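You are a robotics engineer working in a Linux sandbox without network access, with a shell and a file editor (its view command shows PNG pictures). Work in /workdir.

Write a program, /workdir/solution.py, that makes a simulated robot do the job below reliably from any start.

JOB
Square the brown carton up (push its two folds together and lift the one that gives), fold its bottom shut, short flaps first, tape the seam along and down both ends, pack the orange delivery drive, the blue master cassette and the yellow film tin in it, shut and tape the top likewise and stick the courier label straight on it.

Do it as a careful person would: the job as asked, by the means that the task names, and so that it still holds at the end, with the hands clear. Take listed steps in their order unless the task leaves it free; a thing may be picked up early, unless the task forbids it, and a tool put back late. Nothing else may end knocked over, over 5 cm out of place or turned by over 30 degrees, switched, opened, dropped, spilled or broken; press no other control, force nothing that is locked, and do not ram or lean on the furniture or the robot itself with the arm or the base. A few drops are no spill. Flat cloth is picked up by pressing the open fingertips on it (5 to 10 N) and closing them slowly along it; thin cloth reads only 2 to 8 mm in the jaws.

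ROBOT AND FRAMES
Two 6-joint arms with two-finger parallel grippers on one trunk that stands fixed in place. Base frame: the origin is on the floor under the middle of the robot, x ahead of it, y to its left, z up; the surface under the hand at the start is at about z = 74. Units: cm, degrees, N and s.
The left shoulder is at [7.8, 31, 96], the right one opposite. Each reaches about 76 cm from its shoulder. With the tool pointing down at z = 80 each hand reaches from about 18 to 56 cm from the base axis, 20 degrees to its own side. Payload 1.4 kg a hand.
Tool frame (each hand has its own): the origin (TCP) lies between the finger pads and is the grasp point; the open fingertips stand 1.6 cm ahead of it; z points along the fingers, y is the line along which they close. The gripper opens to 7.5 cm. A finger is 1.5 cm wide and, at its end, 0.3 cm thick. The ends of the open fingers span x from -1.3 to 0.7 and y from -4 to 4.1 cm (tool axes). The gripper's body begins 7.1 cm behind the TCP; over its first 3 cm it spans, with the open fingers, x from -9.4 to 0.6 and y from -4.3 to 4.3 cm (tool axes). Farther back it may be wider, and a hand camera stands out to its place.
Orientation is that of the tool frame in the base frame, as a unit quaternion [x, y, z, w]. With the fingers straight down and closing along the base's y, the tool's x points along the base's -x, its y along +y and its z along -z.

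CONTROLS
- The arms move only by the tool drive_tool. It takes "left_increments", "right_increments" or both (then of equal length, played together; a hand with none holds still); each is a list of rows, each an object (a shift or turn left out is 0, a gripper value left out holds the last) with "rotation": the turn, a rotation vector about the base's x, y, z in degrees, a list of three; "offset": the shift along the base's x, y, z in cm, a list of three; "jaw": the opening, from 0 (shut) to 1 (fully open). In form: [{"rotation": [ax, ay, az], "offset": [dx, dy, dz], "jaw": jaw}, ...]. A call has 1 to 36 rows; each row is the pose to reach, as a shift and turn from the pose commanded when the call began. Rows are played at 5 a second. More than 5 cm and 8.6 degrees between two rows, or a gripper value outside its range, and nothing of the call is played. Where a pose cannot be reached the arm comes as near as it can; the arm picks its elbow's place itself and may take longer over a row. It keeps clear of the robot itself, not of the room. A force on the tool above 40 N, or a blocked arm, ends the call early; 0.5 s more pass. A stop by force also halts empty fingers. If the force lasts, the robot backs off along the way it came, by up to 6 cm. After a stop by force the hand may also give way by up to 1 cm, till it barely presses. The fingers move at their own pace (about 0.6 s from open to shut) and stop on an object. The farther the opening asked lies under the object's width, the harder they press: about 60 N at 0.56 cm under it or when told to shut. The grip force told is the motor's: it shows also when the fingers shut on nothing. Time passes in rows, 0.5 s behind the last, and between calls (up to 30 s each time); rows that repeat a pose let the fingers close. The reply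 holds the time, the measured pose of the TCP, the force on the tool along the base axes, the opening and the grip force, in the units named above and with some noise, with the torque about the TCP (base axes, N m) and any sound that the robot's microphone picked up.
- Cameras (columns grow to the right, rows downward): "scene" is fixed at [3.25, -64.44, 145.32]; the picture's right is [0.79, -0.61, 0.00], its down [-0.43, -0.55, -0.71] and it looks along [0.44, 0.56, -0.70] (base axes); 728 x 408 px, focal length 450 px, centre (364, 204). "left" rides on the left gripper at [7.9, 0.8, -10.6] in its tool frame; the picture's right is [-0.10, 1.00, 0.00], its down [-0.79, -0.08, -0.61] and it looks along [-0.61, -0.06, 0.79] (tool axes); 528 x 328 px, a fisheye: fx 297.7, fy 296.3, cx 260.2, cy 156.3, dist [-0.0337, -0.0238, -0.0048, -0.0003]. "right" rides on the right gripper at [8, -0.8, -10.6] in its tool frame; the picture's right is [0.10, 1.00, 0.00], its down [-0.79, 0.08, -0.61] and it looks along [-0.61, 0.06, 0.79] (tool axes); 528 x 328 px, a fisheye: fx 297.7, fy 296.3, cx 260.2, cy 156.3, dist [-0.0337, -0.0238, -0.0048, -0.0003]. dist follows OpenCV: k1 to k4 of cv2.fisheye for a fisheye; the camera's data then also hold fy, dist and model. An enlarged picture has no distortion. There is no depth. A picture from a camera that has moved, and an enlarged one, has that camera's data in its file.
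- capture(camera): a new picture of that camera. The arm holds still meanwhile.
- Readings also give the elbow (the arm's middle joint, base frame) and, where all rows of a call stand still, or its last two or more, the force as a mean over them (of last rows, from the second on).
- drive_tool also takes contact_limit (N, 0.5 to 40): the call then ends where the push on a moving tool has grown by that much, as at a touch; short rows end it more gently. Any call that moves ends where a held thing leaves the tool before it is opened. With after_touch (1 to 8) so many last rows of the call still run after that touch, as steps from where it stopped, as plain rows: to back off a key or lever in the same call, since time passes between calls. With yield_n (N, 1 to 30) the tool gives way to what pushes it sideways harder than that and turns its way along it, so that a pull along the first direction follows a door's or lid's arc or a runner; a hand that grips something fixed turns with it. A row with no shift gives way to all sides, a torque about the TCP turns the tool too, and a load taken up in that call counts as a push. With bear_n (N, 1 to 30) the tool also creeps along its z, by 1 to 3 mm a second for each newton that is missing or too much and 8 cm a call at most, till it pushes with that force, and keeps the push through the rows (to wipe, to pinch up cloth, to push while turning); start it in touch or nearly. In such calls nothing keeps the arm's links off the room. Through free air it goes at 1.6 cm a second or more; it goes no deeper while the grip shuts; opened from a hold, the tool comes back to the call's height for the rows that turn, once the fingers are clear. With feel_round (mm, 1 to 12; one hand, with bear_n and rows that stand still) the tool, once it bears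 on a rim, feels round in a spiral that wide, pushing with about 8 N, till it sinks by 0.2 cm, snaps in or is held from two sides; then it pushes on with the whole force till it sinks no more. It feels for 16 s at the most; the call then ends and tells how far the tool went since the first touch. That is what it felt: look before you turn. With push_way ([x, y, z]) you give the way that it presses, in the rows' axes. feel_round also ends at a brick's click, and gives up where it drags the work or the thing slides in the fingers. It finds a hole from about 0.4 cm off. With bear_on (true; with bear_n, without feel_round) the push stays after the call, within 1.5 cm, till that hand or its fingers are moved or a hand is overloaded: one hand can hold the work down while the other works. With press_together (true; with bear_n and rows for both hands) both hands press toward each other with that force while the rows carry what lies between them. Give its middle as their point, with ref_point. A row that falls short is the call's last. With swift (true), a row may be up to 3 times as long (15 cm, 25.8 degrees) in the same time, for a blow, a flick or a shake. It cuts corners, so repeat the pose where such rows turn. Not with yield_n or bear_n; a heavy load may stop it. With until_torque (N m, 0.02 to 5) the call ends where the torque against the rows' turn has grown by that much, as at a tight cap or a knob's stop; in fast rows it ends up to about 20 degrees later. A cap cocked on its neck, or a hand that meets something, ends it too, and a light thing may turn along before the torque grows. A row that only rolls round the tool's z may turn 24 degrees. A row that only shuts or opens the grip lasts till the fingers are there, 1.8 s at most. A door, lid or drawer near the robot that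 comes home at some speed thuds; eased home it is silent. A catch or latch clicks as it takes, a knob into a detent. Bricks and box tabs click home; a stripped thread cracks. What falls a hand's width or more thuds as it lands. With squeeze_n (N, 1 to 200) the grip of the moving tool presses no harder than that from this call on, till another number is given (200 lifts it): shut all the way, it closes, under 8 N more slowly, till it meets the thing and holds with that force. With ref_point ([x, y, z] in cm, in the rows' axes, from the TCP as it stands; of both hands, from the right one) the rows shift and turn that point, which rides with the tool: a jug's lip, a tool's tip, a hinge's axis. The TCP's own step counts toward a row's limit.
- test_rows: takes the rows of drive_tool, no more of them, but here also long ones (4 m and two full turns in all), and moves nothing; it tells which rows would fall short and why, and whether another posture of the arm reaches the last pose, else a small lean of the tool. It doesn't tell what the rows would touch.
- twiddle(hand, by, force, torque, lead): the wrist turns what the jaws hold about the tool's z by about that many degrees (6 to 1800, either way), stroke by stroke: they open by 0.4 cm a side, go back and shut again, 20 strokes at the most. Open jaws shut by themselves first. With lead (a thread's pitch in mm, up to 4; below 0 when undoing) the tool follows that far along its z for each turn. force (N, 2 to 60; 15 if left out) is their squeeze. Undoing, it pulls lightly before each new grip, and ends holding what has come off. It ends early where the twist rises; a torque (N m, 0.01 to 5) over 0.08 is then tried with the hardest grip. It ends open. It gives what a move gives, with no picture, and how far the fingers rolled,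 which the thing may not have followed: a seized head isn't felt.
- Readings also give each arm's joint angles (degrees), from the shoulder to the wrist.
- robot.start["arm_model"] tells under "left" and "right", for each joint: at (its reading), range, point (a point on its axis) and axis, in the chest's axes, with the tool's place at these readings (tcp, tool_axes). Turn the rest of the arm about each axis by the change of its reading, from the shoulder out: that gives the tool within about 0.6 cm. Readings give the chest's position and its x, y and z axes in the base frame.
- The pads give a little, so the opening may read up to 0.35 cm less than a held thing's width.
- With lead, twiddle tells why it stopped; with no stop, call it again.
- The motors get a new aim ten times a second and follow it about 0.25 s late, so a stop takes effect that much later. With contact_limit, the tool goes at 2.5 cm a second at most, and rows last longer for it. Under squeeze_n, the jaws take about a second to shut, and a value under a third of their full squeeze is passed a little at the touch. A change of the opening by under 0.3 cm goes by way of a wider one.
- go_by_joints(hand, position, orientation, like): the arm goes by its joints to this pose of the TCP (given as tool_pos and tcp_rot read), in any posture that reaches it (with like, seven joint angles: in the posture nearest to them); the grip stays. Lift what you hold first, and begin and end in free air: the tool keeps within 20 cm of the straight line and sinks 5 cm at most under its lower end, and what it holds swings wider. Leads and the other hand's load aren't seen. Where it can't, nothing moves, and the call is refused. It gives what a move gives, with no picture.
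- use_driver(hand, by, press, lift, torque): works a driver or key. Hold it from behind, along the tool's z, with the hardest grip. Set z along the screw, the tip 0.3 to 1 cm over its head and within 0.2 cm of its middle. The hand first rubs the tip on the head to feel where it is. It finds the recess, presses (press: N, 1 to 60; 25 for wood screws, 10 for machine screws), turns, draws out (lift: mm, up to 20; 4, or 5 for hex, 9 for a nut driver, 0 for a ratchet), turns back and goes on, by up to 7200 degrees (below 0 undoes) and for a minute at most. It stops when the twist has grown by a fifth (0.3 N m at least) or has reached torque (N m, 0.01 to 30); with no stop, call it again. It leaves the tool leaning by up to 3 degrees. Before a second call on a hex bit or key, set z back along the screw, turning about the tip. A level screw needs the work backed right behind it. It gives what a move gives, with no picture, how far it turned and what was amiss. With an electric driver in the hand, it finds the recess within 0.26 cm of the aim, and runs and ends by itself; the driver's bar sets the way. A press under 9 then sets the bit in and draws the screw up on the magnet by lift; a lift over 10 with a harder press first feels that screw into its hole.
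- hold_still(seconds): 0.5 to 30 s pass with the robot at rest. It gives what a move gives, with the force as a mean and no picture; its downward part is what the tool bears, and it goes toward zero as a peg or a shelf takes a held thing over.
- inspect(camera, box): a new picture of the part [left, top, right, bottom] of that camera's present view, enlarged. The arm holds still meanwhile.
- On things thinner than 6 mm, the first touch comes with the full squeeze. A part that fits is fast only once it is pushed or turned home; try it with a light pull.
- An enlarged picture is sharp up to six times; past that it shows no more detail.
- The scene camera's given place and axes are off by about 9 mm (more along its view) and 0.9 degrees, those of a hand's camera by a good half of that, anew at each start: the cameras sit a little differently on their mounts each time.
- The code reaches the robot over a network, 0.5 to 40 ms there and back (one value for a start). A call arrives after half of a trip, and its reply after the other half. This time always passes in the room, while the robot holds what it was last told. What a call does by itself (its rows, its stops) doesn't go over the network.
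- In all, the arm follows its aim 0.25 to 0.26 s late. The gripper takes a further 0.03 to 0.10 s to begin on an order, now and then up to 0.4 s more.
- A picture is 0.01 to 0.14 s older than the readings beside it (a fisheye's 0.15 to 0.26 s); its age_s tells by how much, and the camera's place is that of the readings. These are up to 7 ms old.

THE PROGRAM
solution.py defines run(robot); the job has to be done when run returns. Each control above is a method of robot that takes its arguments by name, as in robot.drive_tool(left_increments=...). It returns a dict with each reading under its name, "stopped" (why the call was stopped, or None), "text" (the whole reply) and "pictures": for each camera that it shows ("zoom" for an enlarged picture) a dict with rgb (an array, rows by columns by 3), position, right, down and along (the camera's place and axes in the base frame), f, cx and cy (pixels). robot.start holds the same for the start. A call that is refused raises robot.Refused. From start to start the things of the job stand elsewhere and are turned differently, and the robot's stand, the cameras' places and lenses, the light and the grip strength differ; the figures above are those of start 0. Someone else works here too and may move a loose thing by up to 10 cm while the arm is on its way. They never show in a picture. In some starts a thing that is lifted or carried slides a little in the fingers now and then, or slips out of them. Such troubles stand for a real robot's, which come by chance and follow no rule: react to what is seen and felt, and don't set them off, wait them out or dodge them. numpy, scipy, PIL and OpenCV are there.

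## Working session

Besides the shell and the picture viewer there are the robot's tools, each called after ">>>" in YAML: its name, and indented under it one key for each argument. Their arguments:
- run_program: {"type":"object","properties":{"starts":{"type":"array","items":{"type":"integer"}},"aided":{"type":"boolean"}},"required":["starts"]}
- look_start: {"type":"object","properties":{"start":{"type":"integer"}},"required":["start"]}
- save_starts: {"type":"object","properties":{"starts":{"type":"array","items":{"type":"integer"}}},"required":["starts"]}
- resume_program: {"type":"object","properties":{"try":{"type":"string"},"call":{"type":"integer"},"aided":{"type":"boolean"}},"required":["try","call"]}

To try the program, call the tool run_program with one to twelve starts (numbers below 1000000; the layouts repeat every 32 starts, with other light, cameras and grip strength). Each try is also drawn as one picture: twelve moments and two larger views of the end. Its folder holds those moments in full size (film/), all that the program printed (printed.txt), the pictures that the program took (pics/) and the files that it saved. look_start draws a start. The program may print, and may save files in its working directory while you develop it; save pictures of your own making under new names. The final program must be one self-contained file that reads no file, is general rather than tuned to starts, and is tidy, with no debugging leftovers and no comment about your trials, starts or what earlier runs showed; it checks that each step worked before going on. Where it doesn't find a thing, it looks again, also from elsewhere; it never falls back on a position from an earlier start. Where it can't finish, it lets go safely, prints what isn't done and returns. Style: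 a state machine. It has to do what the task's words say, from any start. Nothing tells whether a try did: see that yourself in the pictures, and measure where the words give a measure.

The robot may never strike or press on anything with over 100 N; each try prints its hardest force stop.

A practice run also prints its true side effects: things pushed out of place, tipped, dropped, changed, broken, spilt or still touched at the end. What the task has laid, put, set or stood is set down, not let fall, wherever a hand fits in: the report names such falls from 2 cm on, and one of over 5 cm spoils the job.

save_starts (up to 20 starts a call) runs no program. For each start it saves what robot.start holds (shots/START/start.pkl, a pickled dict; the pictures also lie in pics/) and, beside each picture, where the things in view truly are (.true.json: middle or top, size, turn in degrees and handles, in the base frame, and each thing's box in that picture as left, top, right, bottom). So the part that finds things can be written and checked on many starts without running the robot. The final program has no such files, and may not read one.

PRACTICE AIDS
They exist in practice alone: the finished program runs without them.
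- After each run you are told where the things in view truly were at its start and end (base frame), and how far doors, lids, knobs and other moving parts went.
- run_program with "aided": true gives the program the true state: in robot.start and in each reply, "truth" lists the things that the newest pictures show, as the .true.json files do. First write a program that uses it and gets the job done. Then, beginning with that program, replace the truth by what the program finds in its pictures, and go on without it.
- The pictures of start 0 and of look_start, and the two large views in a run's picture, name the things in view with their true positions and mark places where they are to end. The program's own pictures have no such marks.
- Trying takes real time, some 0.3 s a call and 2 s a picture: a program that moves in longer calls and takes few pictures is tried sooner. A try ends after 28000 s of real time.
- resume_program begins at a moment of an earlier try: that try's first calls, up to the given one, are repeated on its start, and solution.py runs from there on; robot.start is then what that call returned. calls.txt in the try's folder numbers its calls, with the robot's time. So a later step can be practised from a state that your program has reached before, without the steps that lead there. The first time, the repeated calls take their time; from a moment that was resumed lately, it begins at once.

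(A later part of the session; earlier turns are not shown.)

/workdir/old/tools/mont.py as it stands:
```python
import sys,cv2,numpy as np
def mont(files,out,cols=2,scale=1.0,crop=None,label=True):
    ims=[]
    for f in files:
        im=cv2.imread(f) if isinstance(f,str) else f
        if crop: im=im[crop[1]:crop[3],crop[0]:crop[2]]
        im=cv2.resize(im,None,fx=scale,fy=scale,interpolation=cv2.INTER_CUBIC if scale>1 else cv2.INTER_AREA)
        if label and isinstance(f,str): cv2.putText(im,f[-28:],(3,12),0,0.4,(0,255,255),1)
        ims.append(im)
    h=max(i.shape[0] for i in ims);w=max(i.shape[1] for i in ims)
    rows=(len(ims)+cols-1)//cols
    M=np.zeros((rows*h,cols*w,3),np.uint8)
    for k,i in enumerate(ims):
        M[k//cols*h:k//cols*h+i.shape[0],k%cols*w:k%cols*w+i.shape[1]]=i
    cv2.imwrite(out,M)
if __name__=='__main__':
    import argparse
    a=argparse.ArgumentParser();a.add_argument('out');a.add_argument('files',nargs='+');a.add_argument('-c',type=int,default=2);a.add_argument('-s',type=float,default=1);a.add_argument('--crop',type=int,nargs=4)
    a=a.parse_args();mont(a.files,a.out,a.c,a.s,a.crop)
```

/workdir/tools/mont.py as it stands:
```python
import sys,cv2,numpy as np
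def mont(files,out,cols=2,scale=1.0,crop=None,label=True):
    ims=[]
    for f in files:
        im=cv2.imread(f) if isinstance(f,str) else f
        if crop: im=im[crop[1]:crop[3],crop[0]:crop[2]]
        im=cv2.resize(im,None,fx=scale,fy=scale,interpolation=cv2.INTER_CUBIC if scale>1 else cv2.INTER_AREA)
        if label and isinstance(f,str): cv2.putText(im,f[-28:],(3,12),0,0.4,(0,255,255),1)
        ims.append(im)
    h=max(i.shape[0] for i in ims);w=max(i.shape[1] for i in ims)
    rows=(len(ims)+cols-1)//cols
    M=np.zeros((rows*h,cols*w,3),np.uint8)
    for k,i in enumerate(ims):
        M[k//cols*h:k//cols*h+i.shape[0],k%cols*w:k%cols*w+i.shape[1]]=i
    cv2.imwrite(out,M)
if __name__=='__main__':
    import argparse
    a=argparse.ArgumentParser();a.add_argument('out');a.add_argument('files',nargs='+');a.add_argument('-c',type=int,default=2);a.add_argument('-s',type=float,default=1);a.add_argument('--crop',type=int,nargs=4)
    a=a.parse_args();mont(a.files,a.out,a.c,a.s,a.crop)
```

```bash
cd /workdir && cat src/b_things.py src/e_eyes.py
```

```text
# ---------------------------------------------------------------- things

CORNERS = np.array(list(itertools.product((-1.0, 1.0), repeat=3)))


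def block(centre, *halves):
    """Corners of a block, from its centre and three half edges."""
    return centre + CORNERS @ np.array(halves, float)


def slab(xs, ys, zs):
    return np.array(list(itertools.product(xs, ys, zs)), float)


def sheet(length, width):
    """A grid of points on a rectangle round the origin."""
    steps = np.linspace(-0.5, 0.5, 60)
    return slab(length * steps, width * steps, [0]).reshape(60, 60, 3)


def drum(x, y, radius, zs):
    return np.array([vec(x, y, z) + radius * spoke(angle) for z in zs for angle in range(0, 360, 15)])


class Thing:
    """A thing on the table, made of convex parts. Its values are x, y, yaw and whatever else shapes it.

    `patches` tells which parts show which colour; a later patch covers an earlier one.
    """

    YAWS = range(0, 180, 6)

    def __init__(self, name, parts, patches):
        self.name, self.own_parts, self.patches, self.values = name, parts, patches, None

    @property
    def frame(self):
        return level(*self.values[:3])

    def parts(self, values=None):
        frame = self.frame if values is None else level(*values)
        return [frame @ part for part in self.own_parts]

    def variants(self):
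        """What the values after x, y and yaw may be."""
        return [self.values[3:]]

    def bounds(self, values=None):
        """The middle and the radius of a ball round the thing."""
        corners = np.vstack(self.parts(values))
        middle = (corners.min(0) + corners.max(0)) / 2
        return middle, np.linalg.norm(corners - middle, axis=1).max()


class Item(Thing):
    """A thing to pack. It lies in the carton `place` cm from the middle and `layer` cm over the floor."""

    def __init__(self, name, colour, size, sticker, place, layer=0.0):
        self.length, self.width, self.height = size
        self.colour, self.place, self.layer, self.round = colour, place, layer, self.length == self.width
        self.radius = self.width / 2 if self.round else math.hypot(self.length, self.width) / 2
        body = drum(0, 0, self.radius, (0, self.height)) if self.round else block(self.height / 2 * Z, *np.diag(size) / 2)
        super().__init__(name, [body, block(self.height * Z, *np.diag([*sticker, 0.05]) / 2)], {colour: [0], "pale": [1]})


class Gun(Thing):
    """The tape gun, lying on its side: the origin is under the middle of the roll and the handle points along -x."""

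    YAWS = range(-180, 180, 6)
    ROLLER, GRIP, MIDDLE, WEIGHT = vec(10.7, -5.85, 2.9), vec(-9.7, -2.55, 2.9), vec(-1.9, -0.85, 2.9), 4.7
    SLIDING_HOLD = Pose(GRIP, turn(Y, -30) @ DOWN)
    TAPING_HOLD = Pose(GRIP, turn(Y, -30) @ turn(Z, 180) @ DOWN)

    def __init__(self):
        roll, hub, roller = drum(0, 0, 5.15, (0.5, 5.3)), drum(0, 0, 3.65, (5.3, 5.5)), drum(*self.ROLLER[:2], 1.25, (0.4, 5.4))
        handle = slab((-18.75, -6.7), (-3.55, -1.55), (1.3, 4.5))
        super().__init__("tape gun", [roll, hub, handle, roller], {"orange": [0], "red": [2, 1]})


class Feeder(Thing):
    """The label feeder: the origin is under the middle of the label, which juts out along -x."""

    YAWS = range(-66, 67, 6)

    def __init__(self):
        body, label = slab((-1.9, 9.2), (-5.7, 5.7), (0, 7.3)), slab((-5, 3.6), (-2.8, 2.8), (7.4, 7.5))
        super().__init__("label feeder", [body, label, slab((-5, 0), (-2.8, 2.8), (0, 7.4))], {"dark": [0], "pale": [1]})


class Carton(Thing):
    """The carton. Its values are x, y, the heading of the long walls and the angle between neighbouring walls.

    `lying`, it rests on a long wall, whose middle x and y give. Standing, it rests on open flaps or (`floored`) on
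    its shut bottom; `short` and `long` then tell how far the upper flaps are folded, from 0 (open) to 90 (shut).
    """

    LENGTH, WIDTH, CARD, FLAP, SHORT_HINGE, LONG_HINGE = 20.0, 13.0, 0.35, 6.65, 4.45, 4.8
    FLAT, AJAR, SLANTED = 2.0, 14.0, 48.0  # between the walls: as it comes, once the creases have given, and sprung back from square
    CREASED, SPRUNG = 28.0, 45.0  # the short flaps once they hold the carton square, and the long ones when let go

    def __init__(self):
        super().__init__("carton", [], {"card": range(9)})
        self.lying, self.floored, self.taped, self.short, self.long = True, False, False, 0, 0

    @property
    def waist(self):
        """Height of the standing walls' middle over the table."""
        return self.LONG_HINGE + (0.3 if self.floored else self.FLAP)

    @property
    def lid(self):
        """Height of the shut long flaps over the table."""
        return self.waist + self.LONG_HINGE + self.CARD / 2

    def variants(self):
        return [[self.FLAT], [self.SLANTED / 2], [self.SLANTED]] if self.lying else super().variants()

    def parts(self, values=None):
        x, y, yaw, corner = self.values if values is None else values
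        across = spoke(180 - corner)
        short, long = across * self.WIDTH / 2, X * self.LENGTH / 2
        frame = (level(x, y, yaw, self.CARD) @ Pose(R=turn(X, 90)) @ Pose(short) if self.lying
                 else level(x, y, yaw, self.waist))
        walls = ((long, short, np.cross(across, Z), self.SHORT_HINGE, self.short), (short, long, Y, self.LONG_HINGE, self.long))
        skin = self.CARD * max(across[1], 0.3)
        plates = [block(NOTHING, long + skin * X, short + skin * across, Z * self.LONG_HINGE)]
        for (middle, half, normal, hinge, upper), side in itertools.product(walls, (1, -1)):
            out = side * normal
            centre = side * middle + out * self.CARD / 2
            for end, angle in ((Z, upper), (-Z, 90 * self.floored)):
                c, s, _ = spoke(angle)
                leaf = (c * end - s * out) * self.FLAP / 2
                plates.append(block(centre + end * hinge + leaf, half - 0.3 * unit(half), leaf,
                                    (c * out + s * end) * self.CARD / 2))
        return list(frame @ np.array(plates))


class Solids:
    """Convex parts to keep away from."""

    def __init__(self, parts):
        planes = [np.unique(ConvexHull(part).equations.round(3), axis=0) for part in parts] or [[(0, 0, 0, 99.0)]]
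        self.firsts = np.cumsum([0] + [len(some) for some in planes[:-1]])
        self.planes = np.vstack(planes)

    def distance(self, points):
        return np.maximum.reduceat(points @ self.planes[:, :3].T + self.planes[:, 3], self.firsts, axis=-1).min(-1)
# ---------------------------------------------------------------- finding things

def finger_parts(opening):
    """The fingers as the hand's camera sees them, in the tool frame."""
    sections = ((1.6, 0.3, 0.17, -0.7), (0.9, 0.5, 0.28, -1.4), (-2, 0.6, 0.8, -3.2), (-5, 0.65, 2.05, -5.1), (-6.3, 0.65, 2.25, -6.1))
    rings = np.array([[(front, thick, z), (back, 0, z), (front, 0.4 * thick, z)] for z, front, thick, back in sections]) + opening / 2 * Y
    return [np.vstack(some) * (1, side, 1) for side in (1, -1) for some in (rings[:3], rings[2:])]


class Eyes:
    """Takes pictures and finds the things in them."""

    # How far off things may be: an arm's joints, its seat's shift and tilt, and its camera's turn; the scene camera's pose.
    FIXES = {**dict.fromkeys(HANDS, (0.5, 0.8, 0.5, 3, 2, 3, 1.2, 0.6, 0.6, 0.4, 1.2, 0.4, 0.4, 0.4)),
             "scene": (0.7, 0.7, 0.7, 0.5, 0.5, 0.5)}
    CELL = 0.5
    MAP = np.stack(np.meshgrid(np.arange(16, 100, CELL), np.arange(-80, 65, CELL), TABLE, indexing="ij"), -1)[:, :, 0]

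    def __init__(self, arms, pilot):
        self.arms, self.pilot = arms, pilot
        self.mount = {}  # each camera's pose, a hand's in its tool frame
        self.fixes = {camera: np.zeros(len(spread)) for camera, spread in self.FIXES.items()}
        self.front = self.side = None  # x of the table's front edge, and y of its right one
        self.worktop = self.bare = None  # on the map: where the job's things may lie, and the distance to other things

    # ---- pictures

    def view(self, camera, picture):
        """A picture just taken, with the camera where the calibration puts it and the robot's own parts marked."""
        arms, view = self.arms, View.of(picture, (0.2, 0.2) if camera == "scene" else (0.15, 0.35))
        view.camera = camera
        if camera in HANDS:
            fingers = finger_parts(max(arms.width(camera), 0))
            view.pose = self.mount.get(camera) or arms.read_pose(camera).inv() @ view.pose
            view.seen[int(view.project(vec(0.6, 0, -5.8))[1]):] = 0
            sighting = Sighting(view, {"dark": range(4)})
            if camera not in self.mount:
                sighting.spread = np.repeat((0.35, 0.2), 3)
                refine([sighting], lambda _: fingers, vec(0), np.eye(1), (25, 18, 14, 10, 7, 5, 4, 3))
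            view.seen &= 1 - cv2.dilate(sighting.silhouette(fingers, range(4), sighting.shift)[0], np.ones((11, 11), np.uint8))
            view.pose, view.angles = sighting.camera(sighting.shift), arms.joints(camera) - arms.model[camera].bias
        self.mount.setdefault(camera, view.pose)
        self.place(view)
        for hand in set(HANDS) - {camera}:
            centres, radii = self.pilot.balls(hand, arms.joints(hand), arms.width(hand), laden=False)
            links = np.vstack([np.linspace(end, centres[-1], 9) for end in (arms.model[hand].points[0], centres[-4])])
            view.hide(np.vstack([centres, links]), np.r_[radii + 1.8, [5.0] * len(links)])
        return view

    def place(self, view):
        """Set a view's pose by the calibration; returns how it shifts and turns with each of its camera's fixes."""
        fixes, mount = self.fixes[view.camera], self.mount[view.camera]
        if view.camera not in HANDS:
            view.pose = Pose(mount.p + fixes[:3], from_rotvec(fixes[3:]) @ mount.R)
            return np.eye(6)
        model = self.arms.model[view.camera]
        model.bias = fixes[:6].copy()
        model.seat = placing(model.points[0], model.points[0] + fixes[6:9], from_rotvec([*fixes[9:11], 0]))
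        tool, points, axes = model.chain(view.angles + model.bias)
        view.pose = tool @ Pose(R=from_rotvec(fixes[11:])) @ mount
        points, axes = np.vstack([points, points[[0, 0]], [tool.p] * 3]), np.vstack([axes, X, Y, tool.R.T])
        return np.insert(np.hstack([np.radians(np.cross(axes, view.pose.p - points)), axes]), 6, np.eye(3, 6), 0).T

    def look(self, cameras):
        self.arms.rest()
        return [self.view(camera, self.arms.robot.capture(camera=camera)["pictures"][camera]) for camera in cameras]

    def lookout(self, targets, radius, aside=0, lean=10):
        """Take the hands to where their cameras see the targets past the open fingers, and take their pictures."""
        pilot, step, distance = self.pilot, {}, 22 + 0.9 * radius

        def plan(hand, yaw, pitch, share):
            sight = vec(8.0, 0, -10.6) + share * distance * turn(Y, -np.clip(20 + radius, 25, 34)) @ Z
            axes = turn(Z, pilot.outward(hand, targets[hand]) - SIDE[hand] * yaw) @ turn(Y, -pitch) @ DOWN
            return [{**step, hand: placing(sight, targets[hand], axes)}]

        for hand in targets:
            (step,) = pilot.steps(plan, pilot.solids(), OPENING, hand=[hand], share=(1.0, 0.85, 1.2, 1.45),
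                                  yaw=sorted(range(-60, max(aside, 60) + 1, 15), key=lambda yaw: abs(yaw - aside)),
                                  pitch=sorted(range(-20, 41, 10), key=lambda pitch: abs(pitch - lean)))
        pilot.go(step, dict.fromkeys(targets, OPENING))
        return self.look(targets)

    def mosaic(self, views, colour, height):
        """On the map, from -1 to 1, how well the views agree on a colour at a height over the table."""
        grid, votes, weights = self.MAP + height * Z, 0.0, 0.0
        for view in views:
            sharpness = (view.focal[0] / np.linalg.norm(grid - view.pose.p, axis=-1) / view.doubt[0]) ** 2
            votes = votes + sharpness * view.sample(grid, view.colour(colour))
            weights = weights + sharpness * view.sample(grid, view.seen.astype(np.float32))
        return votes / (weights + 3.0)

    # ---- finding one thing

    def search(self, thing, views, allowed, rest):
        """The values, with x and y where the map allows, at which a thing's patches match the views best from above."""
        parts = thing.parts([0, 0, 0, *rest])
        count = int((np.linalg.norm(np.vstack(parts)[:, :2], axis=1).max() + 3) / self.CELL)
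        steps = np.arange(-count, count + 1) * self.CELL
        grid = slab(steps, steps, [0]).reshape(len(steps), len(steps), 3)
        layers, taken = [], np.False_
        for colour, chosen in reversed(thing.patches.items()):
            columns = Solids([np.vstack([parts[k] * (1, 1, 0) + z * Z for z in (-99, 99)]) for k in chosen])
            distance = columns.distance(grid)
            inside, ring = distance < 0, (distance > 1) & (distance < 3) & (colour != "pale")
            template = (inside & ~taken) / (inside & ~taken).sum() - 0.5 * ring / max(ring.sum(), 1)
            layers.append((self.mosaic(views, colour, parts[chosen[0]][:, 2].max() - TABLE), template))
            taken = inside | taken
        best = (-math.inf, None)
        for yaw in thing.YAWS:
            spin = cv2.getRotationMatrix2D((count, count), yaw, 1)
            scores = sum(cv2.filter2D(votes, -1, cv2.warpAffine(template, spin, template.shape), borderType=cv2.BORDER_CONSTANT)
                         for votes, template in layers) + 9 * allowed
            if scores.max() > best[0]:
                best = (scores.max(), vec(*self.MAP.reshape(-1, 3)[scores.argmax(), :2], yaw, *rest))
        return best[1]

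    @staticmethod
    def sightings(thing, views, values, spare=3.0, detail=10):
        middle, radius = thing.bounds(values)
        cuts = [view.facing(middle, radius + spare, int(detail * min(radius + spare, 20))) for view in views]
        return [Sighting(cut, thing.patches) for cut in cuts if cut.seen.mean() > 0.25]

    def fit(self, thing, views, guess):
        """The share of a thing's outline that agrees with the views near a guess, and its values there."""
        size, rough = len(guess), self.sightings(thing, views, guess, 6.0, 3)
        guess = climb(lambda tried: sum(sighting.cover(parts, sighting.shift) for parts in [thing.parts(tried)] for sighting in rough),
                      np.array(guess, float), np.diag((0.4, 0.4, 2.5, 2.5)[:size]))
        sightings = self.sightings(thing, views, guess)
        ties = np.diag(1 / vec(3, 3, 15, 10)[:size])
        return refine(sightings, thing.parts, guess, ties, (10, 7, 5, 4, 3))[::-1] if sightings else (0.0, guess)

    def measure(self, thing, views, allowed=None):
        """Bring a thing's values up to date from the views, searching near it or where allowed; tells if they show it."""
        fits = [self.fit(thing, views, thing.values)]
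        if fits[0][0] < 0.75:
            if allowed is None:
                allowed = np.linalg.norm(self.MAP - thing.frame.p, axis=-1) < 14
            fits += [self.fit(thing, views, self.search(thing, views, allowed, rest)) for rest in thing.variants()]
        share, values = max(fits, key=lambda fit: fit[0])
        if share > 0.4:
            thing.values = values
        return share > 0.4

    def locate(self, thing, hands=HANDS):
        """Look at a thing, from other sides and over the whole table if need be; returns the views that show it."""
        for aside, lean, wider in ((0, 10, 0), (35, 0, 8), (-35, 20, 8), (0, 0, 4), (20, 25, 0)):
            if wider == 4:
                thing.values = self.search(thing, self.look_round(), self.worktop, thing.values[3:])
            middle, radius = thing.bounds()
            views = self.lookout(dict.fromkeys(hands, middle), radius + wider, aside, lean)
            if len(hands) > 1 or wider:
                views += self.look(["scene"])
            if self.measure(thing, views) and np.linalg.norm(thing.bounds()[0] - middle) < 4 + wider:
                return views
        raise Trouble(f"the {thing.name} was not found")

    @staticmethod
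    def find_label(views, frame):
        """How well the colourless label stands out from the carton near a frame, from -1 to 1, and its yaw in the frame."""
        grid = sheet(12, 8)
        template = np.clip(4 * (np.abs(grid) - (5, 2.8, 1)).max(-1), -1, 1)
        colours = [(2 * ramp(view.strength, 0.2, 0.4) - 1) * view.seen for view in views]

        def match(values):
            points = frame @ Pose((*values[:2], 0), turn(Z, values[2])) @ grid
            return np.mean([template * view.sample(points, colour) for view, colour in zip(views, colours)])

        values = climb(match, np.zeros(3), np.diag((0.15, 0.15, 0.7)))
        return match(values), values[2]

    @staticmethod
    def tape_contrast(views, frame, xs):
        """For places along a frame's x axis, the step in colour at both edges of the tape; NaN where it is hidden."""
        ys, best, middle = np.arange(-50, 51) / 10, np.full(len(xs), np.nan), np.arange(35, 66)
        grid = frame @ slab(np.add.outer(xs, (-0.3, 0, 0.3)).ravel(), ys, [0]).reshape(-1, len(ys), 3)
        for view in views:
            logs = cv2.blur(np.log(view.sample(grid, view.smooth) + 4), (7, 3))[1::3]
            steps = [logs[:, middle + 18 * side] - logs[:, middle + 30 * side] for side in (1, -1)]
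            contrast = np.sqrt(np.maximum((steps[0] * steps[1]).sum(-1), 0))
            shows = view.sample(grid, view.seen)[1::3, 15:-15].all(1) & (unit(frame.inv() @ view.pose.p)[2] > 0.2)
            best = np.fmax(best, np.where(shows, contrast[:, contrast[shows].sum(0).argmax()], np.nan))
        return best

    # ---- the first look round

    def look_round(self):
        return (self.lookout({"left": vec(54, 30, TABLE), "right": vec(52, -42, TABLE)}, 24, lean=5) + self.look(["scene"]) +
                self.lookout({"left": vec(60, 12, TABLE), "right": vec(56, -8, TABLE)}, 28, lean=10))

    def calibrate(self, carton, views):
        """Find the flat carton and the errors of the arms and cameras together; returns the share of outline that agrees."""
        for first in (True, False):
            parts, (middle, _) = carton.parts(), carton.bounds()
            sightings, levers, ties = [], [], [np.diag(1 / np.concatenate([(9, 9, 30), *self.FIXES.values()]))]
            for view in views:
                lever = np.hstack([np.zeros((6, 3))] + [self.place(view) if camera == view.camera else np.zeros((6, len(fixes)))
                                                        for camera, fixes in self.fixes.items()])
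                if view.camera in HANDS:  # the fingertips lie near where they are read
                    to_tool = view.pose.R @ self.mount[view.camera].inv().p
                    ties.append((lever[:3] + np.cross(np.radians(lever[3:]), to_tool, axis=0)) / 1.2)
                whole = Sighting(view, carton.patches)
                shift = climb(lambda tried: whole.cover(parts, tried), np.zeros(6), np.eye(6)[3:]) if first else np.zeros(6)
                sighting = Sighting(view.facing(view.pose @ (whole.camera(shift).inv() @ middle), 24, 220), carton.patches)
                sighting.shift, sighting.spread = shift, sighting.spread * (1.0 if first else 0.4)
                sightings.append(sighting)
                levers.append(lever)
            values, share = refine(sightings, lambda tried: carton.parts([*tried[:3], carton.FLAT]),
                                   np.r_[carton.values[:3], -np.concatenate(list(self.fixes.values()))], np.vstack(ties),
                                   (25, 18, 14, 10, 7, 5) if first else (10, 7, 5, 4, 3), levers)
            carton.values[:3] = values[:3]
            for fixes, change in zip(self.fixes.values(), np.split(values[3:], (14, 28))):
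                fixes += change
        return share

    def survey(self, carton, others):
        """Find the carton and calibrate on it; then map the table and find the other things roughly."""
        arms = self.arms
        views = [] if self.mount else [self.view(camera, picture) for camera, picture in arms.robot.start["pictures"].items()]
        views += self.look_round()
        carton.values = self.search(carton, views, self.MAP[..., 0] < 66, [carton.FLAT])
        close = []
        for aside, lean in ((0, 5), (45, -10), (40, 30), (-40, 30), (-45, -5)):
            close += self.lookout(dict.fromkeys(HANDS, carton.bounds()[0]), 16, aside, lean)
        if self.calibrate(carton, close + [view for view in views if view.camera == "scene"]) < 0.55:
            self.fixes = {camera: 0 * fixes for camera, fixes in self.fixes.items()}
            raise Trouble("the flat carton was not found")
        views += close
        for view in views:
            self.place(view)
        arms.aim = {hand: arms.pose(hand) for hand in HANDS}
        pale, (x, y, _) = self.mosaic(views, "pale", 0), np.moveaxis(self.MAP, -1, 0)
        share = (pale > 0.2).mean(1)[x[:, 0] < 48]
        self.front = x[np.argmax(share[2:] - share[:-2]) + 1, 0]
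        share = pale[np.abs(x[:, 0] - self.front - 20) < 20].mean(0)[y[0] < -35]
        rise = share[3:] - share[:-3]
        self.side = y[0, np.argmax(rise > 0.7 * rise.max()) + 2]
        self.worktop = (x > self.front) & (x < self.front + 48) & (y > self.side - 5) & (y < 40)
        for thing in others:
            thing.values = self.search(thing, views, self.worktop, [])
        known = (self.pilot.solids().distance(self.MAP + 0.5 * Z) < 5) & self.worktop
        bare = cv2.medianBlur(((pale > -0.3) & (x > self.front) | known).astype(np.uint8), 9)
        self.bare = cv2.distanceTransform(bare, cv2.DIST_L2, 5) * self.CELL

    def bare_table(self, points):
        """How far points are from the table's edges and from what lies on it besides the job's things."""
        cells = np.clip(np.round((points - self.MAP[0, 0])[..., :2] / self.CELL).astype(int), 0, np.subtract(self.bare.shape, 1))
        return self.bare[cells[..., 0], cells[..., 1]]
```

```bash
cd /workdir && cat src/d_camera.py; ls runs | tail -14; cat runs/081_start29/printed.txt; ls runs/081_start29/pics | tr '\n' ' '
```

```text
# ---------------------------------------------------------------- pictures

def ramp(values, low, high):
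    """0 at `low`, rising evenly to 1 at `high`."""
    return np.clip((values - low) / (high - low), 0.0, 1.0)


# Hue is the direction of (log R/G, log G/B) in degrees and strength is its length: (hue from, hue to, least strength).
COLOURS = {"card": (33, 69, 0.27), "red": (-10, 27, 0.45), "orange": (30, 66, 0.55), "yellow": (73, 100, 0.4),
           "blue": (-160, -95, 0.17)}


class View:
    """A picture with its camera. `doubt` is how far the camera may be off, in cm and degrees."""

    def __init__(self, rgb, pose, focal, centre, doubt, dist=None, seen=None, grey=None):
        self.rgb, self.pose, self.focal, self.centre, self.doubt, self.dist = rgb, pose, focal, centre, doubt, dist
        self.seen = np.ones(rgb.shape[:2], np.uint8) if seen is None else seen
        self.smooth = cv2.GaussianBlur(rgb.astype(np.float32), (0, 0), 0.9)
        self.camera = self.angles = None  # which camera took it, and the joints of its arm as read
        logs = np.log(self.smooth + 4)
        if grey is None:
            pale = logs[(np.abs(np.diff(logs)).max(-1) < 0.25) & (self.smooth.min(-1) > 70)]
            grey = np.median(pale[np.argsort(pale[:, 0] - pale[:, 2])[:len(pale) * 2 // 3]], 0) if len(pale) > 99 else np.full(3, 5.0)
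        self.grey = grey  # the table's colour
        red, green = np.moveaxis(-np.diff(logs - grey), -1, 0).astype(np.float32)
        self.hue, self.strength = np.degrees(np.arctan2(green, red)), np.hypot(red, green)
        self.light = np.exp((logs - grey).max(-1)).astype(np.float32)

    @classmethod
    def of(cls, picture, doubt):
        axes = np.array([picture["right"], picture["down"], picture["along"]], float).T
        return cls(np.ascontiguousarray(picture["rgb"]),
                   Pose(picture["position"], Rotation.from_matrix(axes).as_matrix()),
                   vec(picture["f"], picture.get("fy", picture["f"])), vec(picture["cx"], picture["cy"]) - 0.5, doubt,
                   np.array(picture["dist"], float) if picture.get("model") == "fisheye" else None)

    def _bent(self, angle):
        return angle * np.polyval([*self.dist[::-1], 1.0], angle ** 2)

    def project(self, points, pose=None):
        """Pixels of base-frame points."""
        local = (pose or self.pose).inv() @ points
        if self.dist is None:
            return local[..., :2] / np.maximum(local[..., 2:], 1.0) * self.focal + self.centre
        radius = np.maximum(np.linalg.norm(local[..., :2], axis=-1, keepdims=True), 1e-9)
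        angle = np.minimum(np.arctan2(radius, local[..., 2:]), 1.35)
        return local[..., :2] / radius * self._bent(angle) * self.focal + self.centre

    def rays(self, pixels):
        flat = (np.asarray(pixels, float) - self.centre) / self.focal
        if self.dist is not None:
            radius = np.maximum(np.linalg.norm(flat, axis=-1, keepdims=True), 1e-9)
            angles = np.linspace(0, 1.35, 300)
            flat = flat / radius * np.tan(np.interp(radius, self._bent(angles), angles))
        return np.concatenate([flat, np.ones_like(flat[..., :1])], -1) @ self.pose.R.T

    def hide(self, centres, radii):
        """Mark what lies behind these balls as not seen."""
        rows, columns = self.seen.shape
        rays = self.rays(np.stack(np.meshgrid(np.arange(1.5, columns, 4), np.arange(1.5, rows, 4)), -1))
        centres = centres - self.pose.p
        along = rays @ centres.T / np.linalg.norm(rays, axis=-1, keepdims=True)
        free = (along < np.sqrt(np.maximum((centres ** 2).sum(1) - radii ** 2, 0))).all(-1)
        self.seen &= cv2.resize(free.astype(np.uint8), (columns, rows), interpolation=cv2.INTER_NEAREST)

    def sample(self, points, image=None):
        """An image's values at a grid of base-frame points; 0 outside it."""
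        pixels = self.project(points).astype(np.float32)
        return cv2.remap(self.rgb if image is None else image, pixels, None, cv2.INTER_LINEAR)

    def facing(self, point, radius, half=200):
        """The picture as a straight lens aimed at `point` would show it, `radius` cm to all sides."""
        along = unit(point - self.pose.p)
        right = unit(np.cross(self.pose.R[:, 1], along))
        axes = np.array([right, np.cross(along, right), along]).T
        steps = np.arange(-half, half + 1) * radius / half
        grid = point + np.stack(np.meshgrid(steps, steps), -1) @ axes[:, :2].T
        focal = np.linalg.norm(point - self.pose.p) * half / radius
        seen = cv2.erode(self.sample(grid, self.seen), np.ones((5, 5), np.uint8))
        return View(self.sample(grid), Pose(self.pose.p, axes), vec(focal, focal), vec(half, half), self.doubt,
                    seen=seen, grey=self.grey)

    def colour(self, name):
        """For each pixel, from -1 (not that colour) to 1 (that colour); 0 where it is hidden."""
        if name == "dark":
            share = np.minimum(ramp(self.light, 0.85, 0.65), ramp(self.strength, 0.5, 0.3))
        elif name == "pale":
            share = np.minimum(ramp(self.light, 0.7, 0.9), ramp(self.strength, 0.4, 0.25))
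        else:
            low, high, least = COLOURS[name]
            red, green = ramp(self.smooth[..., 0], 230, 252), ramp(self.smooth[..., 1], 225, 250)
            high, least = high + 20 * red + 15 * green, least + (0.2 - least) * green  # clipped, a colour is yellower and paler
            share = np.min([ramp(self.hue, low - 4, low + 4), ramp(self.hue, high + 4, high - 4),
                            ramp(self.strength, 0.7 * least, 1.3 * least)], 0)
            if name == "yellow":  # in glare it cannot be told from white
                share = np.maximum(share, 0.5 * ramp(self.smooth[..., :2].min(-1), 246, 251))
        return (2 * share - 1) * self.seen

    def area(self, colour, frame, length, width):
        """How many square cm of a rectangle round a frame's origin show a colour."""
        return length * width * (self.sample(frame @ sheet(length, width), self.colour(colour)) > 0).mean()


class Sighting:
    """One view's part in a fit: the camera's correction, and where the thing's outlines show in the picture."""

    SPACING, WINDOW = 5.0, 4

    def __init__(self, view, patches):
        self.view, self.patches = view, [(view.colour(name), chosen) for name, chosen in patches.items()]
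        self.shift, self.spread = np.zeros(6), np.repeat(view.doubt, 3)
        self.ends = self.shares = self.normals = self.targets = self.weights = None

    def camera(self, shift):
        return Pose(self.view.pose.p + shift[:3], from_rotvec(shift[3:]) @ self.view.pose.R)

    def silhouette(self, parts, chosen, shift):
        """The mask that the chosen parts cover, all corners' pixels, and the outlines as pairs of corner numbers."""
        mask, edges = np.zeros(self.view.seen.shape, np.uint8), []
        corners = self.view.project(np.vstack(parts), self.camera(shift)).astype(np.float32)
        firsts = np.cumsum([0] + [len(part) for part in parts])
        for k in chosen:
            hull = firsts[k] + cv2.convexHull(corners[firsts[k]:firsts[k + 1]], returnPoints=False).ravel()
            cv2.fillConvexPoly(mask, np.round(corners[hull] * 16).astype(np.int32), 1, shift=4)
            edges += zip(hull, [*hull[1:], hull[0]])
        return mask, corners, np.array(edges)

    def cover(self, parts, shift):
        """How much of their own colour the patches cover, less what they cover of other colours."""
        total, free = 0.0, True
        for colour, chosen in reversed(self.patches):
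            mask = self.silhouette(parts, chosen, shift)[0] > 0
            total, free = total + colour[mask & free].sum(), free & ~mask
        return total

    def trace(self, parts, reach):
        found = [self.trace_patch(parts, reach, *patch) for patch in self.patches]
        self.ends, self.shares, self.normals, self.targets, self.weights = map(np.concatenate, zip(*found))

    def trace_patch(self, parts, reach, colour, chosen):
        """Look across the expected outline, `reach` pixels each way, for where the colour ends."""
        mask, corners, edges = self.silhouette(parts, chosen, self.shift)
        along = corners[edges[:, 1]] - corners[edges[:, 0]]
        lengths = np.linalg.norm(along, axis=1) + 1e-6
        places = np.interp(np.arange(0, lengths.sum() * 0.999, self.SPACING), np.r_[0, lengths.cumsum()], np.arange(len(edges) + 1))
        edge, share = places.astype(int), places[:, None] % 1
        pixels = corners[edges[edge, 0]] + share * along[edge]
        normals = along[edge, ::-1] * (1, -1) / lengths[edge, None]
        steps = np.arange(-reach - self.WINDOW - 1, reach + self.WINDOW + 2)
        grid = (pixels[:, None] + steps[:, None] * normals[:, None]).astype(np.float32)
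        covered, seen, colour, rgb = (cv2.remap(image, grid, None, cv2.INTER_LINEAR)
                                      for image in (mask, self.view.seen, colour, self.view.smooth))
        kernel = -np.sign(np.arange(-self.WINDOW, self.WINDOW + 1.0))[None] / (2 * self.WINDOW)
        seen = cv2.erode(seen, np.ones(kernel.shape, np.uint8))
        fall = np.maximum(cv2.filter2D(colour, -1, kernel), 0) * seen * (np.abs(steps) <= reach)
        slope = np.linalg.norm(np.gradient(rgb, axis=1), axis=-1)
        score = fall * slope * np.exp(-0.5 * (steps / reach) ** 2)
        peak = slope ** 3 * (np.abs(steps - steps[score.argmax(1), None]) <= 2) + 1e-9
        targets = (pixels * normals).sum(1) + peak @ steps / peak.sum(1)
        weights = ramp(fall[np.arange(len(fall)), score.argmax(1)], 0.15, 0.5)
        outer = (covered[:, (steps >= 2) & (steps <= 5)].max(1) == 0) & (seen[:, len(steps) // 2] > 0)
        return [found[outer] for found in (edges[edge], share, normals, targets, weights)]

    def misses(self, corners, shift):
        points = corners[self.ends[:, 0]] * (1 - self.shares) + corners[self.ends[:, 1]] * self.shares
        return (self.view.project(points, self.camera(shift)) * self.normals).sum(1) - self.targets


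def climb(score, values, steps, scales=(4, 2, 1)):
    """Values near the given ones with the highest score, found by ever smaller steps."""
    best = score(values)
    for scale in scales:
        for _ in range(6):
            before = best
            for step in np.vstack([steps, -steps]) * scale:
                if (tried := score(values + step)) > best:
                    values, best = values + step, tried
            if best == before:
                break
    return values


def refine(sightings, shape, guess, ties, reaches=(14, 10, 7, 5, 4, 3), levers=None):
    """Fit a shape's values and the cameras' corrections to the outlines; returns them with the share that agrees.

    `ties` weigh how far the values stray from the guess; `levers` tell what correction they call for in each camera.
    """
    values, size = np.array(guess, float), len(guess)
    for reach in reaches:
        for sighting in sightings:
            sighting.trace(shape(values), reach)
        for _ in range(2):
            corners = [np.vstack(shape(values + step)) for step in 0.01 * np.eye(size + 1, size)]
            rows, rests = [ties @ np.eye(size, size + 6 * len(sightings))], [ties @ (values - guess)]
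            for k, sighting in enumerate(sightings):
                misses = sighting.misses(corners[-1], sighting.shift)
                lever = levers[k] if levers else np.zeros((6, size))
                J = np.zeros((rows[0].shape[1], len(misses) + 6))
                J[:size] = np.hstack([[(sighting.misses(moved, sighting.shift) - misses) / 0.01 for moved in corners[:-1]], -lever.T])
                J[size + 6 * k:][:6] = np.hstack([[(sighting.misses(corners[-1], sighting.shift + step) - misses) / 0.01
                                                   for step in 0.01 * np.eye(6)], np.eye(6)])
                trust = np.r_[np.sqrt(sighting.weights) / (1 + (3 * misses / reach) ** 2) / (1.5 + 0.3 * reach), 1 / sighting.spread]
                rows.append((J * trust).T)
                rests.append(np.r_[misses, sighting.shift - lever @ values] * trust)
            J = np.vstack(rows)
            step = np.linalg.solve(J.T @ J, -J.T @ np.concatenate(rests))
            values += step[:size]
            for sighting, change in zip(sightings, step[size:].reshape(-1, 6)):
                sighting.shift = sighting.shift + change
    corners = np.vstack(shape(values))
    agrees = np.concatenate([(np.abs(s.misses(corners, s.shift)) < 2.0) * s.weights for s in sightings])
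    return values, agrees.sum() / max(len(agrees), 30)
080_start53
080_start74
081_start106
081_start22
081_start23
081_start24
081_start25
081_start26
081_start27
081_start28
081_start29
081_start30
081_start31
081_start70
short_flaps: a flap did not fold
recover: the carton was not found
short_flaps: a flap did not fold
short_flaps: a flap did not fold
short_flaps: a flap did not fold
Not done: short_flaps and the steps after it.
000_left.json 000_left.png 000_right.json 000_right.png 000_scene.json 000_scene.png 004_left.json 004_left.png 005_right.json 005_right.png 008_scene.json 008_scene.png 012_left.json 012_left.png 013_right.json 013_right.png 018_left.json 018_left.png 019_right.json 019_right.png 024_left.json 024_left.png 025_right.json 025_right.png 030_left.json 030_left.png 031_right.json 031_right.png 038_left.json 038_left.png 039_right.json 039_right.png 043_left.json 043_left.png 044_right.json 044_right.png 048_right.json 048_right.png 052_left.json 052_left.png 055_left.json 055_left.png 059_left.json 059_left.png 062_left.json 062_left.png 066_right.json 066_right.png 078_right.json 078_right.png 082_left.json 082_left.png 086_left.json 086_left.png 090_left.json 090_left.png 094_left.json 094_left.png 104_left.json 104_left.png 108_left.json 108_left.png 118_left.json 118_left.png 123_right.json 123_right.png 135_left.json 135_left.png 138_left.json 138_left.png 148_left.json 148_left.png 153_left.json 153_left.png 154_right.json 154_right.png 156_scene.json 156_scene.png 164_left.json 164_left.png 165_right.json 165_right.png 167_scene.json 167_scene.png 186_left.json 186_left.png 187_right.json 187_right.png 189_scene.json 189_scene.png 201_left.json 201_left.png 202_right.json 202_right.png 204_scene.json 204_scene.png 208_left.json 208_left.png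 209_right.json 209_right.png 211_scene.json 211_scene.png 230_left.json 230_left.png 231_right.json 231_right.png 233_scene.json 233_scene.png 238_left.json 238_left.png 239_right.json 239_right.png 241_scene.json 241_scene.png 245_left.json 245_left.png 246_right.json 246_right.png 248_scene.json 248_scene.png 252_left.json 252_left.png 253_right.json 253_right.png 255_scene.json 255_scene.png 259_left.json 259_left.png 260_right.json 260_right.png 264_left.json 264_left.png 265_right.json 265_right.png 267_scene.json 267_scene.png 272_left.json 272_left.png 273_right.json 273_right.png 275_scene.json 275_scene.png 285_left.json 285_left.png 286_right.json 286_right.png 288_scene.json 288_scene.png 293_left.json 293_left.png 294_right.json 294_right.png 296_scene.json 296_scene.png 308_left.json 308_left.png 309_right.json 309_right.png 311_scene.json 311_scene.png 318_left.json 318_left.png 319_right.json 319_right.png 321_scene.json 321_scene.png 338_left.json 338_left.png 339_right.json 339_right.png 341_scene.json 341_scene.png 345_left.json 345_left.png 346_right.json 346_right.png 348_scene.json 348_scene.png 355_left.json 355_left.png 356_right.json 356_right.png 358_scene.json 358_scene.png 377_left.json 377_left.png 378_right.json 378_right.png 380_scene.json 380_scene.png 385_left.json 385_left.png 386_right.json 386_right.png 388_scene.json 388_scene.png 399_left.json 399_left.png 400_right.json 400_right.png 402_scene.json 402_scene.png 409_left.json 409_left.png 410_right.json 410_right.png 412_scene.json 412_scene.png 430_left.json 430_left.png 431_right.json 431_right.png 433_scene.json 433_scene.png 437_left.json 437_left.png 438_right.json 438_right.png 440_scene.json 440_scene.png 
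```

```bash
cd /workdir && P=runs/081_start29/pics; python3 tools/mont.py tmp/m.png $P/186_left.png $P/187_right.png $P/201_left.png $P/202_right.png $P/208_left.png $P/209_right.png $P/230_left.png $P/231_right.png $P/239_right.png -c 3 -s 0.8; sed -n 165,232p runs/081_start29/calls.txt | cut -c1-90 | paste - - | column -t -s$'\t' | head -40
```

```text
bash: column: command not found
```

View /workdir/tmp/m.png

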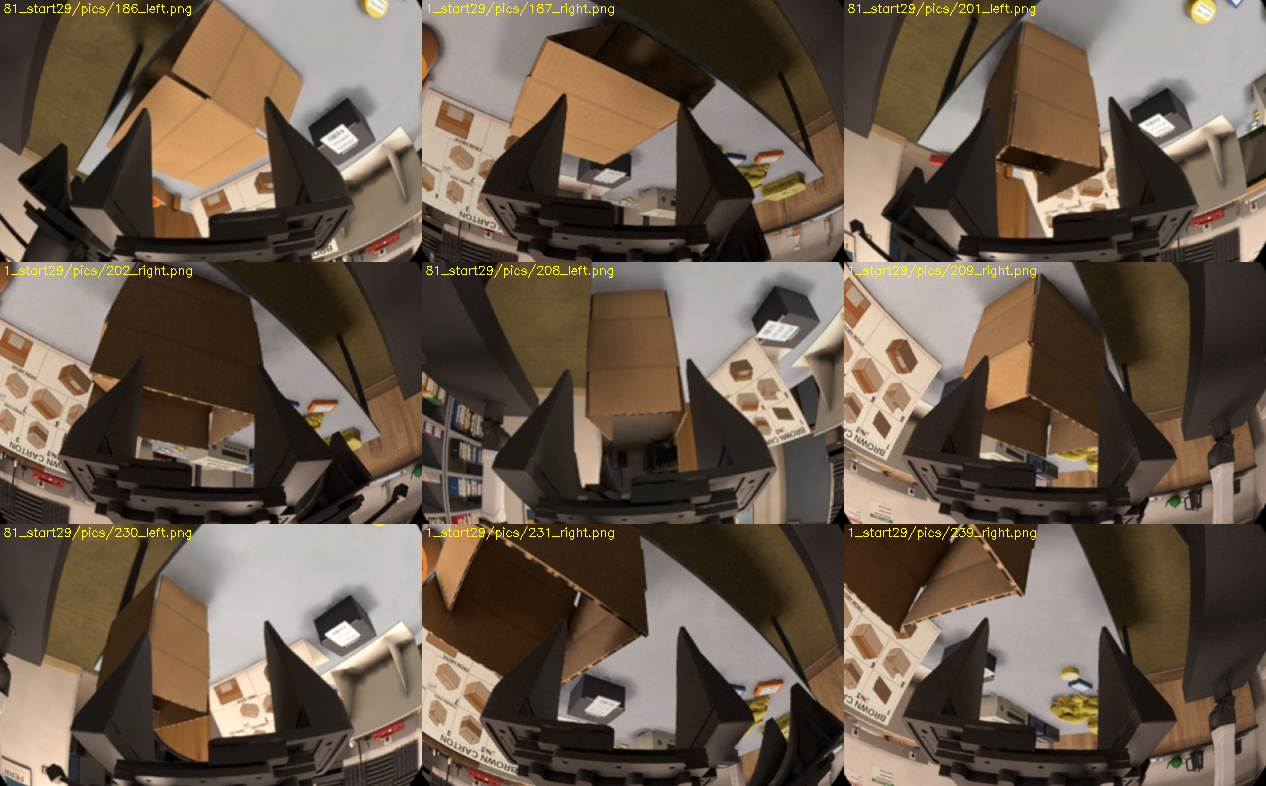

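```bash
cd /workdir && P=runs/081_start29/pics; python3 tools/mont.py tmp/m.png $P/204_scene.png $P/211_scene.png $P/296_scene.png $P/311_scene.png $P/321_scene.png $P/341_scene.png $P/358_scene.png $P/380_scene.png $P/388_scene.png $P/412_scene.png $P/433_scene.png $P/440_scene.png -c 4 -s 1.3 --crop 250,20,490,260; ls runs/081_start29 runs/081_start29/film; cat tools/r5.sh; cat exp/r5.py
```

```text
runs/081_start29:
calls.txt
film
film.png
pics
printed.txt
solution.py

runs/081_start29/film:
00_0s.png
01_27s.png
02_80s.png
03_127s.png
04_167s.png
05_224s.png
06_289s.png
07_354s.png
08_402s.png
09_451s.png
10_519s.png
11_528s.png
# r5.sh th wall n [opts]
th=$1; w=$2; n=$3; shift 3; python3 /workdir/tools/rrun.py exp/r5.py -q -th=$th wall=$w $(seq -f '4:%g' 1 $n) "$@" 2>&1 | grep '!' | sed -E 's/^4://; s/ ; !/>/g; s/ !/:/; s/Trouble.*/T/' | tr '\n' ' '; echo
def main(s):
    global SG; SG=float(OPT.get("sg",4))
    job=Job(s); E=job.eyes; R=s._r; lay=R.lay; m=R.m; c=job.carton; th=float(OPT.get('th',42))
    def measure(thing,hands=None): thing.values=true_values(s.T,s.fresh,thing)
    for t in all_things(job): measure(t)
    E.locate=measure; job.flat_place=level(44,-3,0)
    for k,t in enumerate(job.items):
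        b=m.body(TRUE_NAME[t.name]); R.d.qpos[m.jnt_qposadr[b.jntadr[0]]:][:2]=(.45,.5+.12*k)
    R.put(level(44,-5,90)@Pose(.4*Z,turn(X,90))@Pose(6.5*spoke(180-th)),th); s.hold_still(seconds=.1)
    for t in all_things(job): measure(t)
    t0=c.values[3]; c.values+=R.rng.normal(0,1,4)*(.4,.3,.7,.7)
    trace_moves(job,OPT.get('t','').split(','))
    def brief(): return re.sub(r'.* (p[-0-9]+) th([0-9]+)(?: bot ([-0-9]+/[-0-9]+))?.*',r'\1:\2,\3',s.carton()).replace('p-180:','').replace('p180:','')
    try: job.stand_up()
    finally: log('!%.0f>'%t0+brief())
    if 'f' in OPT:
        try: job.short_flaps()
        finally: log('!'+brief())usage: mont.py [-h] [-c C] [-s S] [--crop CROP CROP CROP CROP]
               out files [files ...]
mont.py: error: argument --crop: expected 4 arguments
```

View /workdir/tmp/m.png

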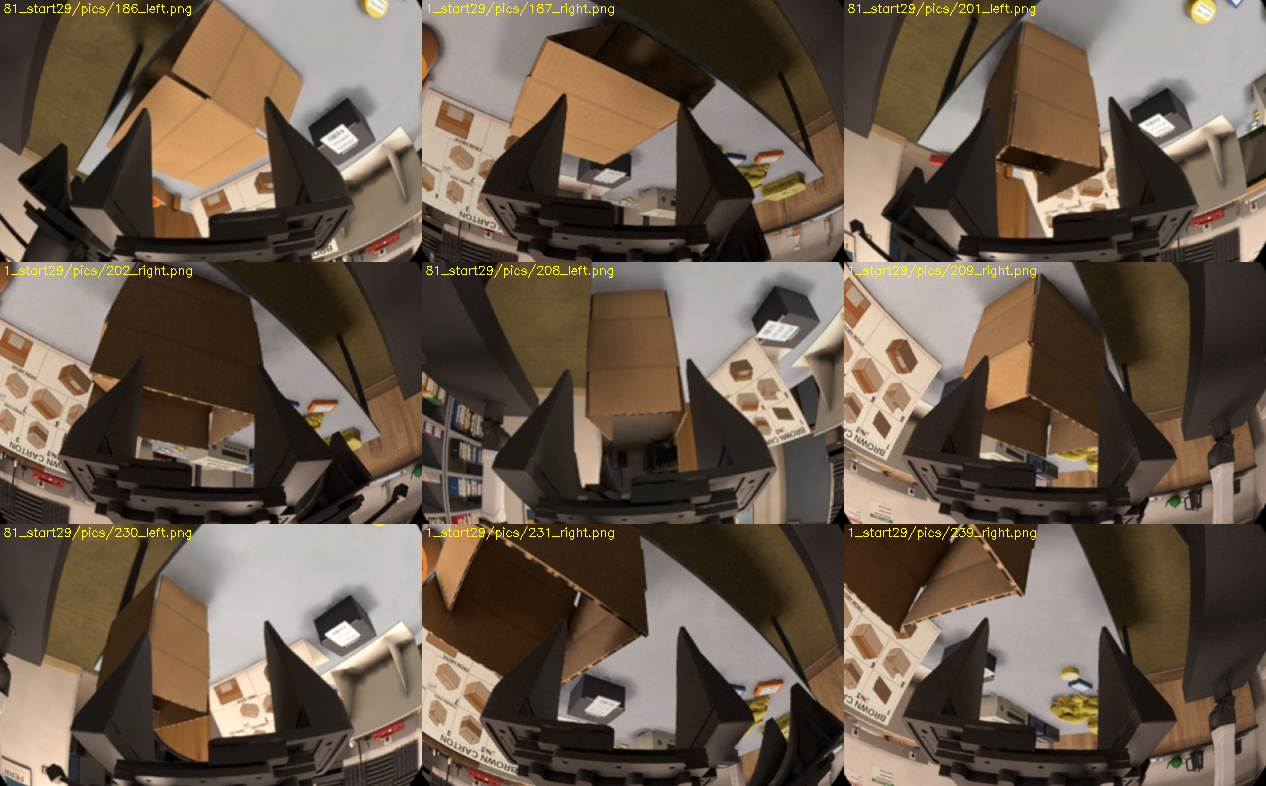

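```bash
cd /workdir && P=runs/081_start29/pics; python3 tools/mont.py tmp/m.png $P/204_scene.png $P/211_scene.png $P/296_scene.png $P/311_scene.png $P/321_scene.png $P/341_scene.png $P/358_scene.png $P/380_scene.png $P/388_scene.png $P/412_scene.png $P/433_scene.png $P/440_scene.png -c 4 -s 1.3 --crop 250 20 490 260
```

```text
(no output)
```

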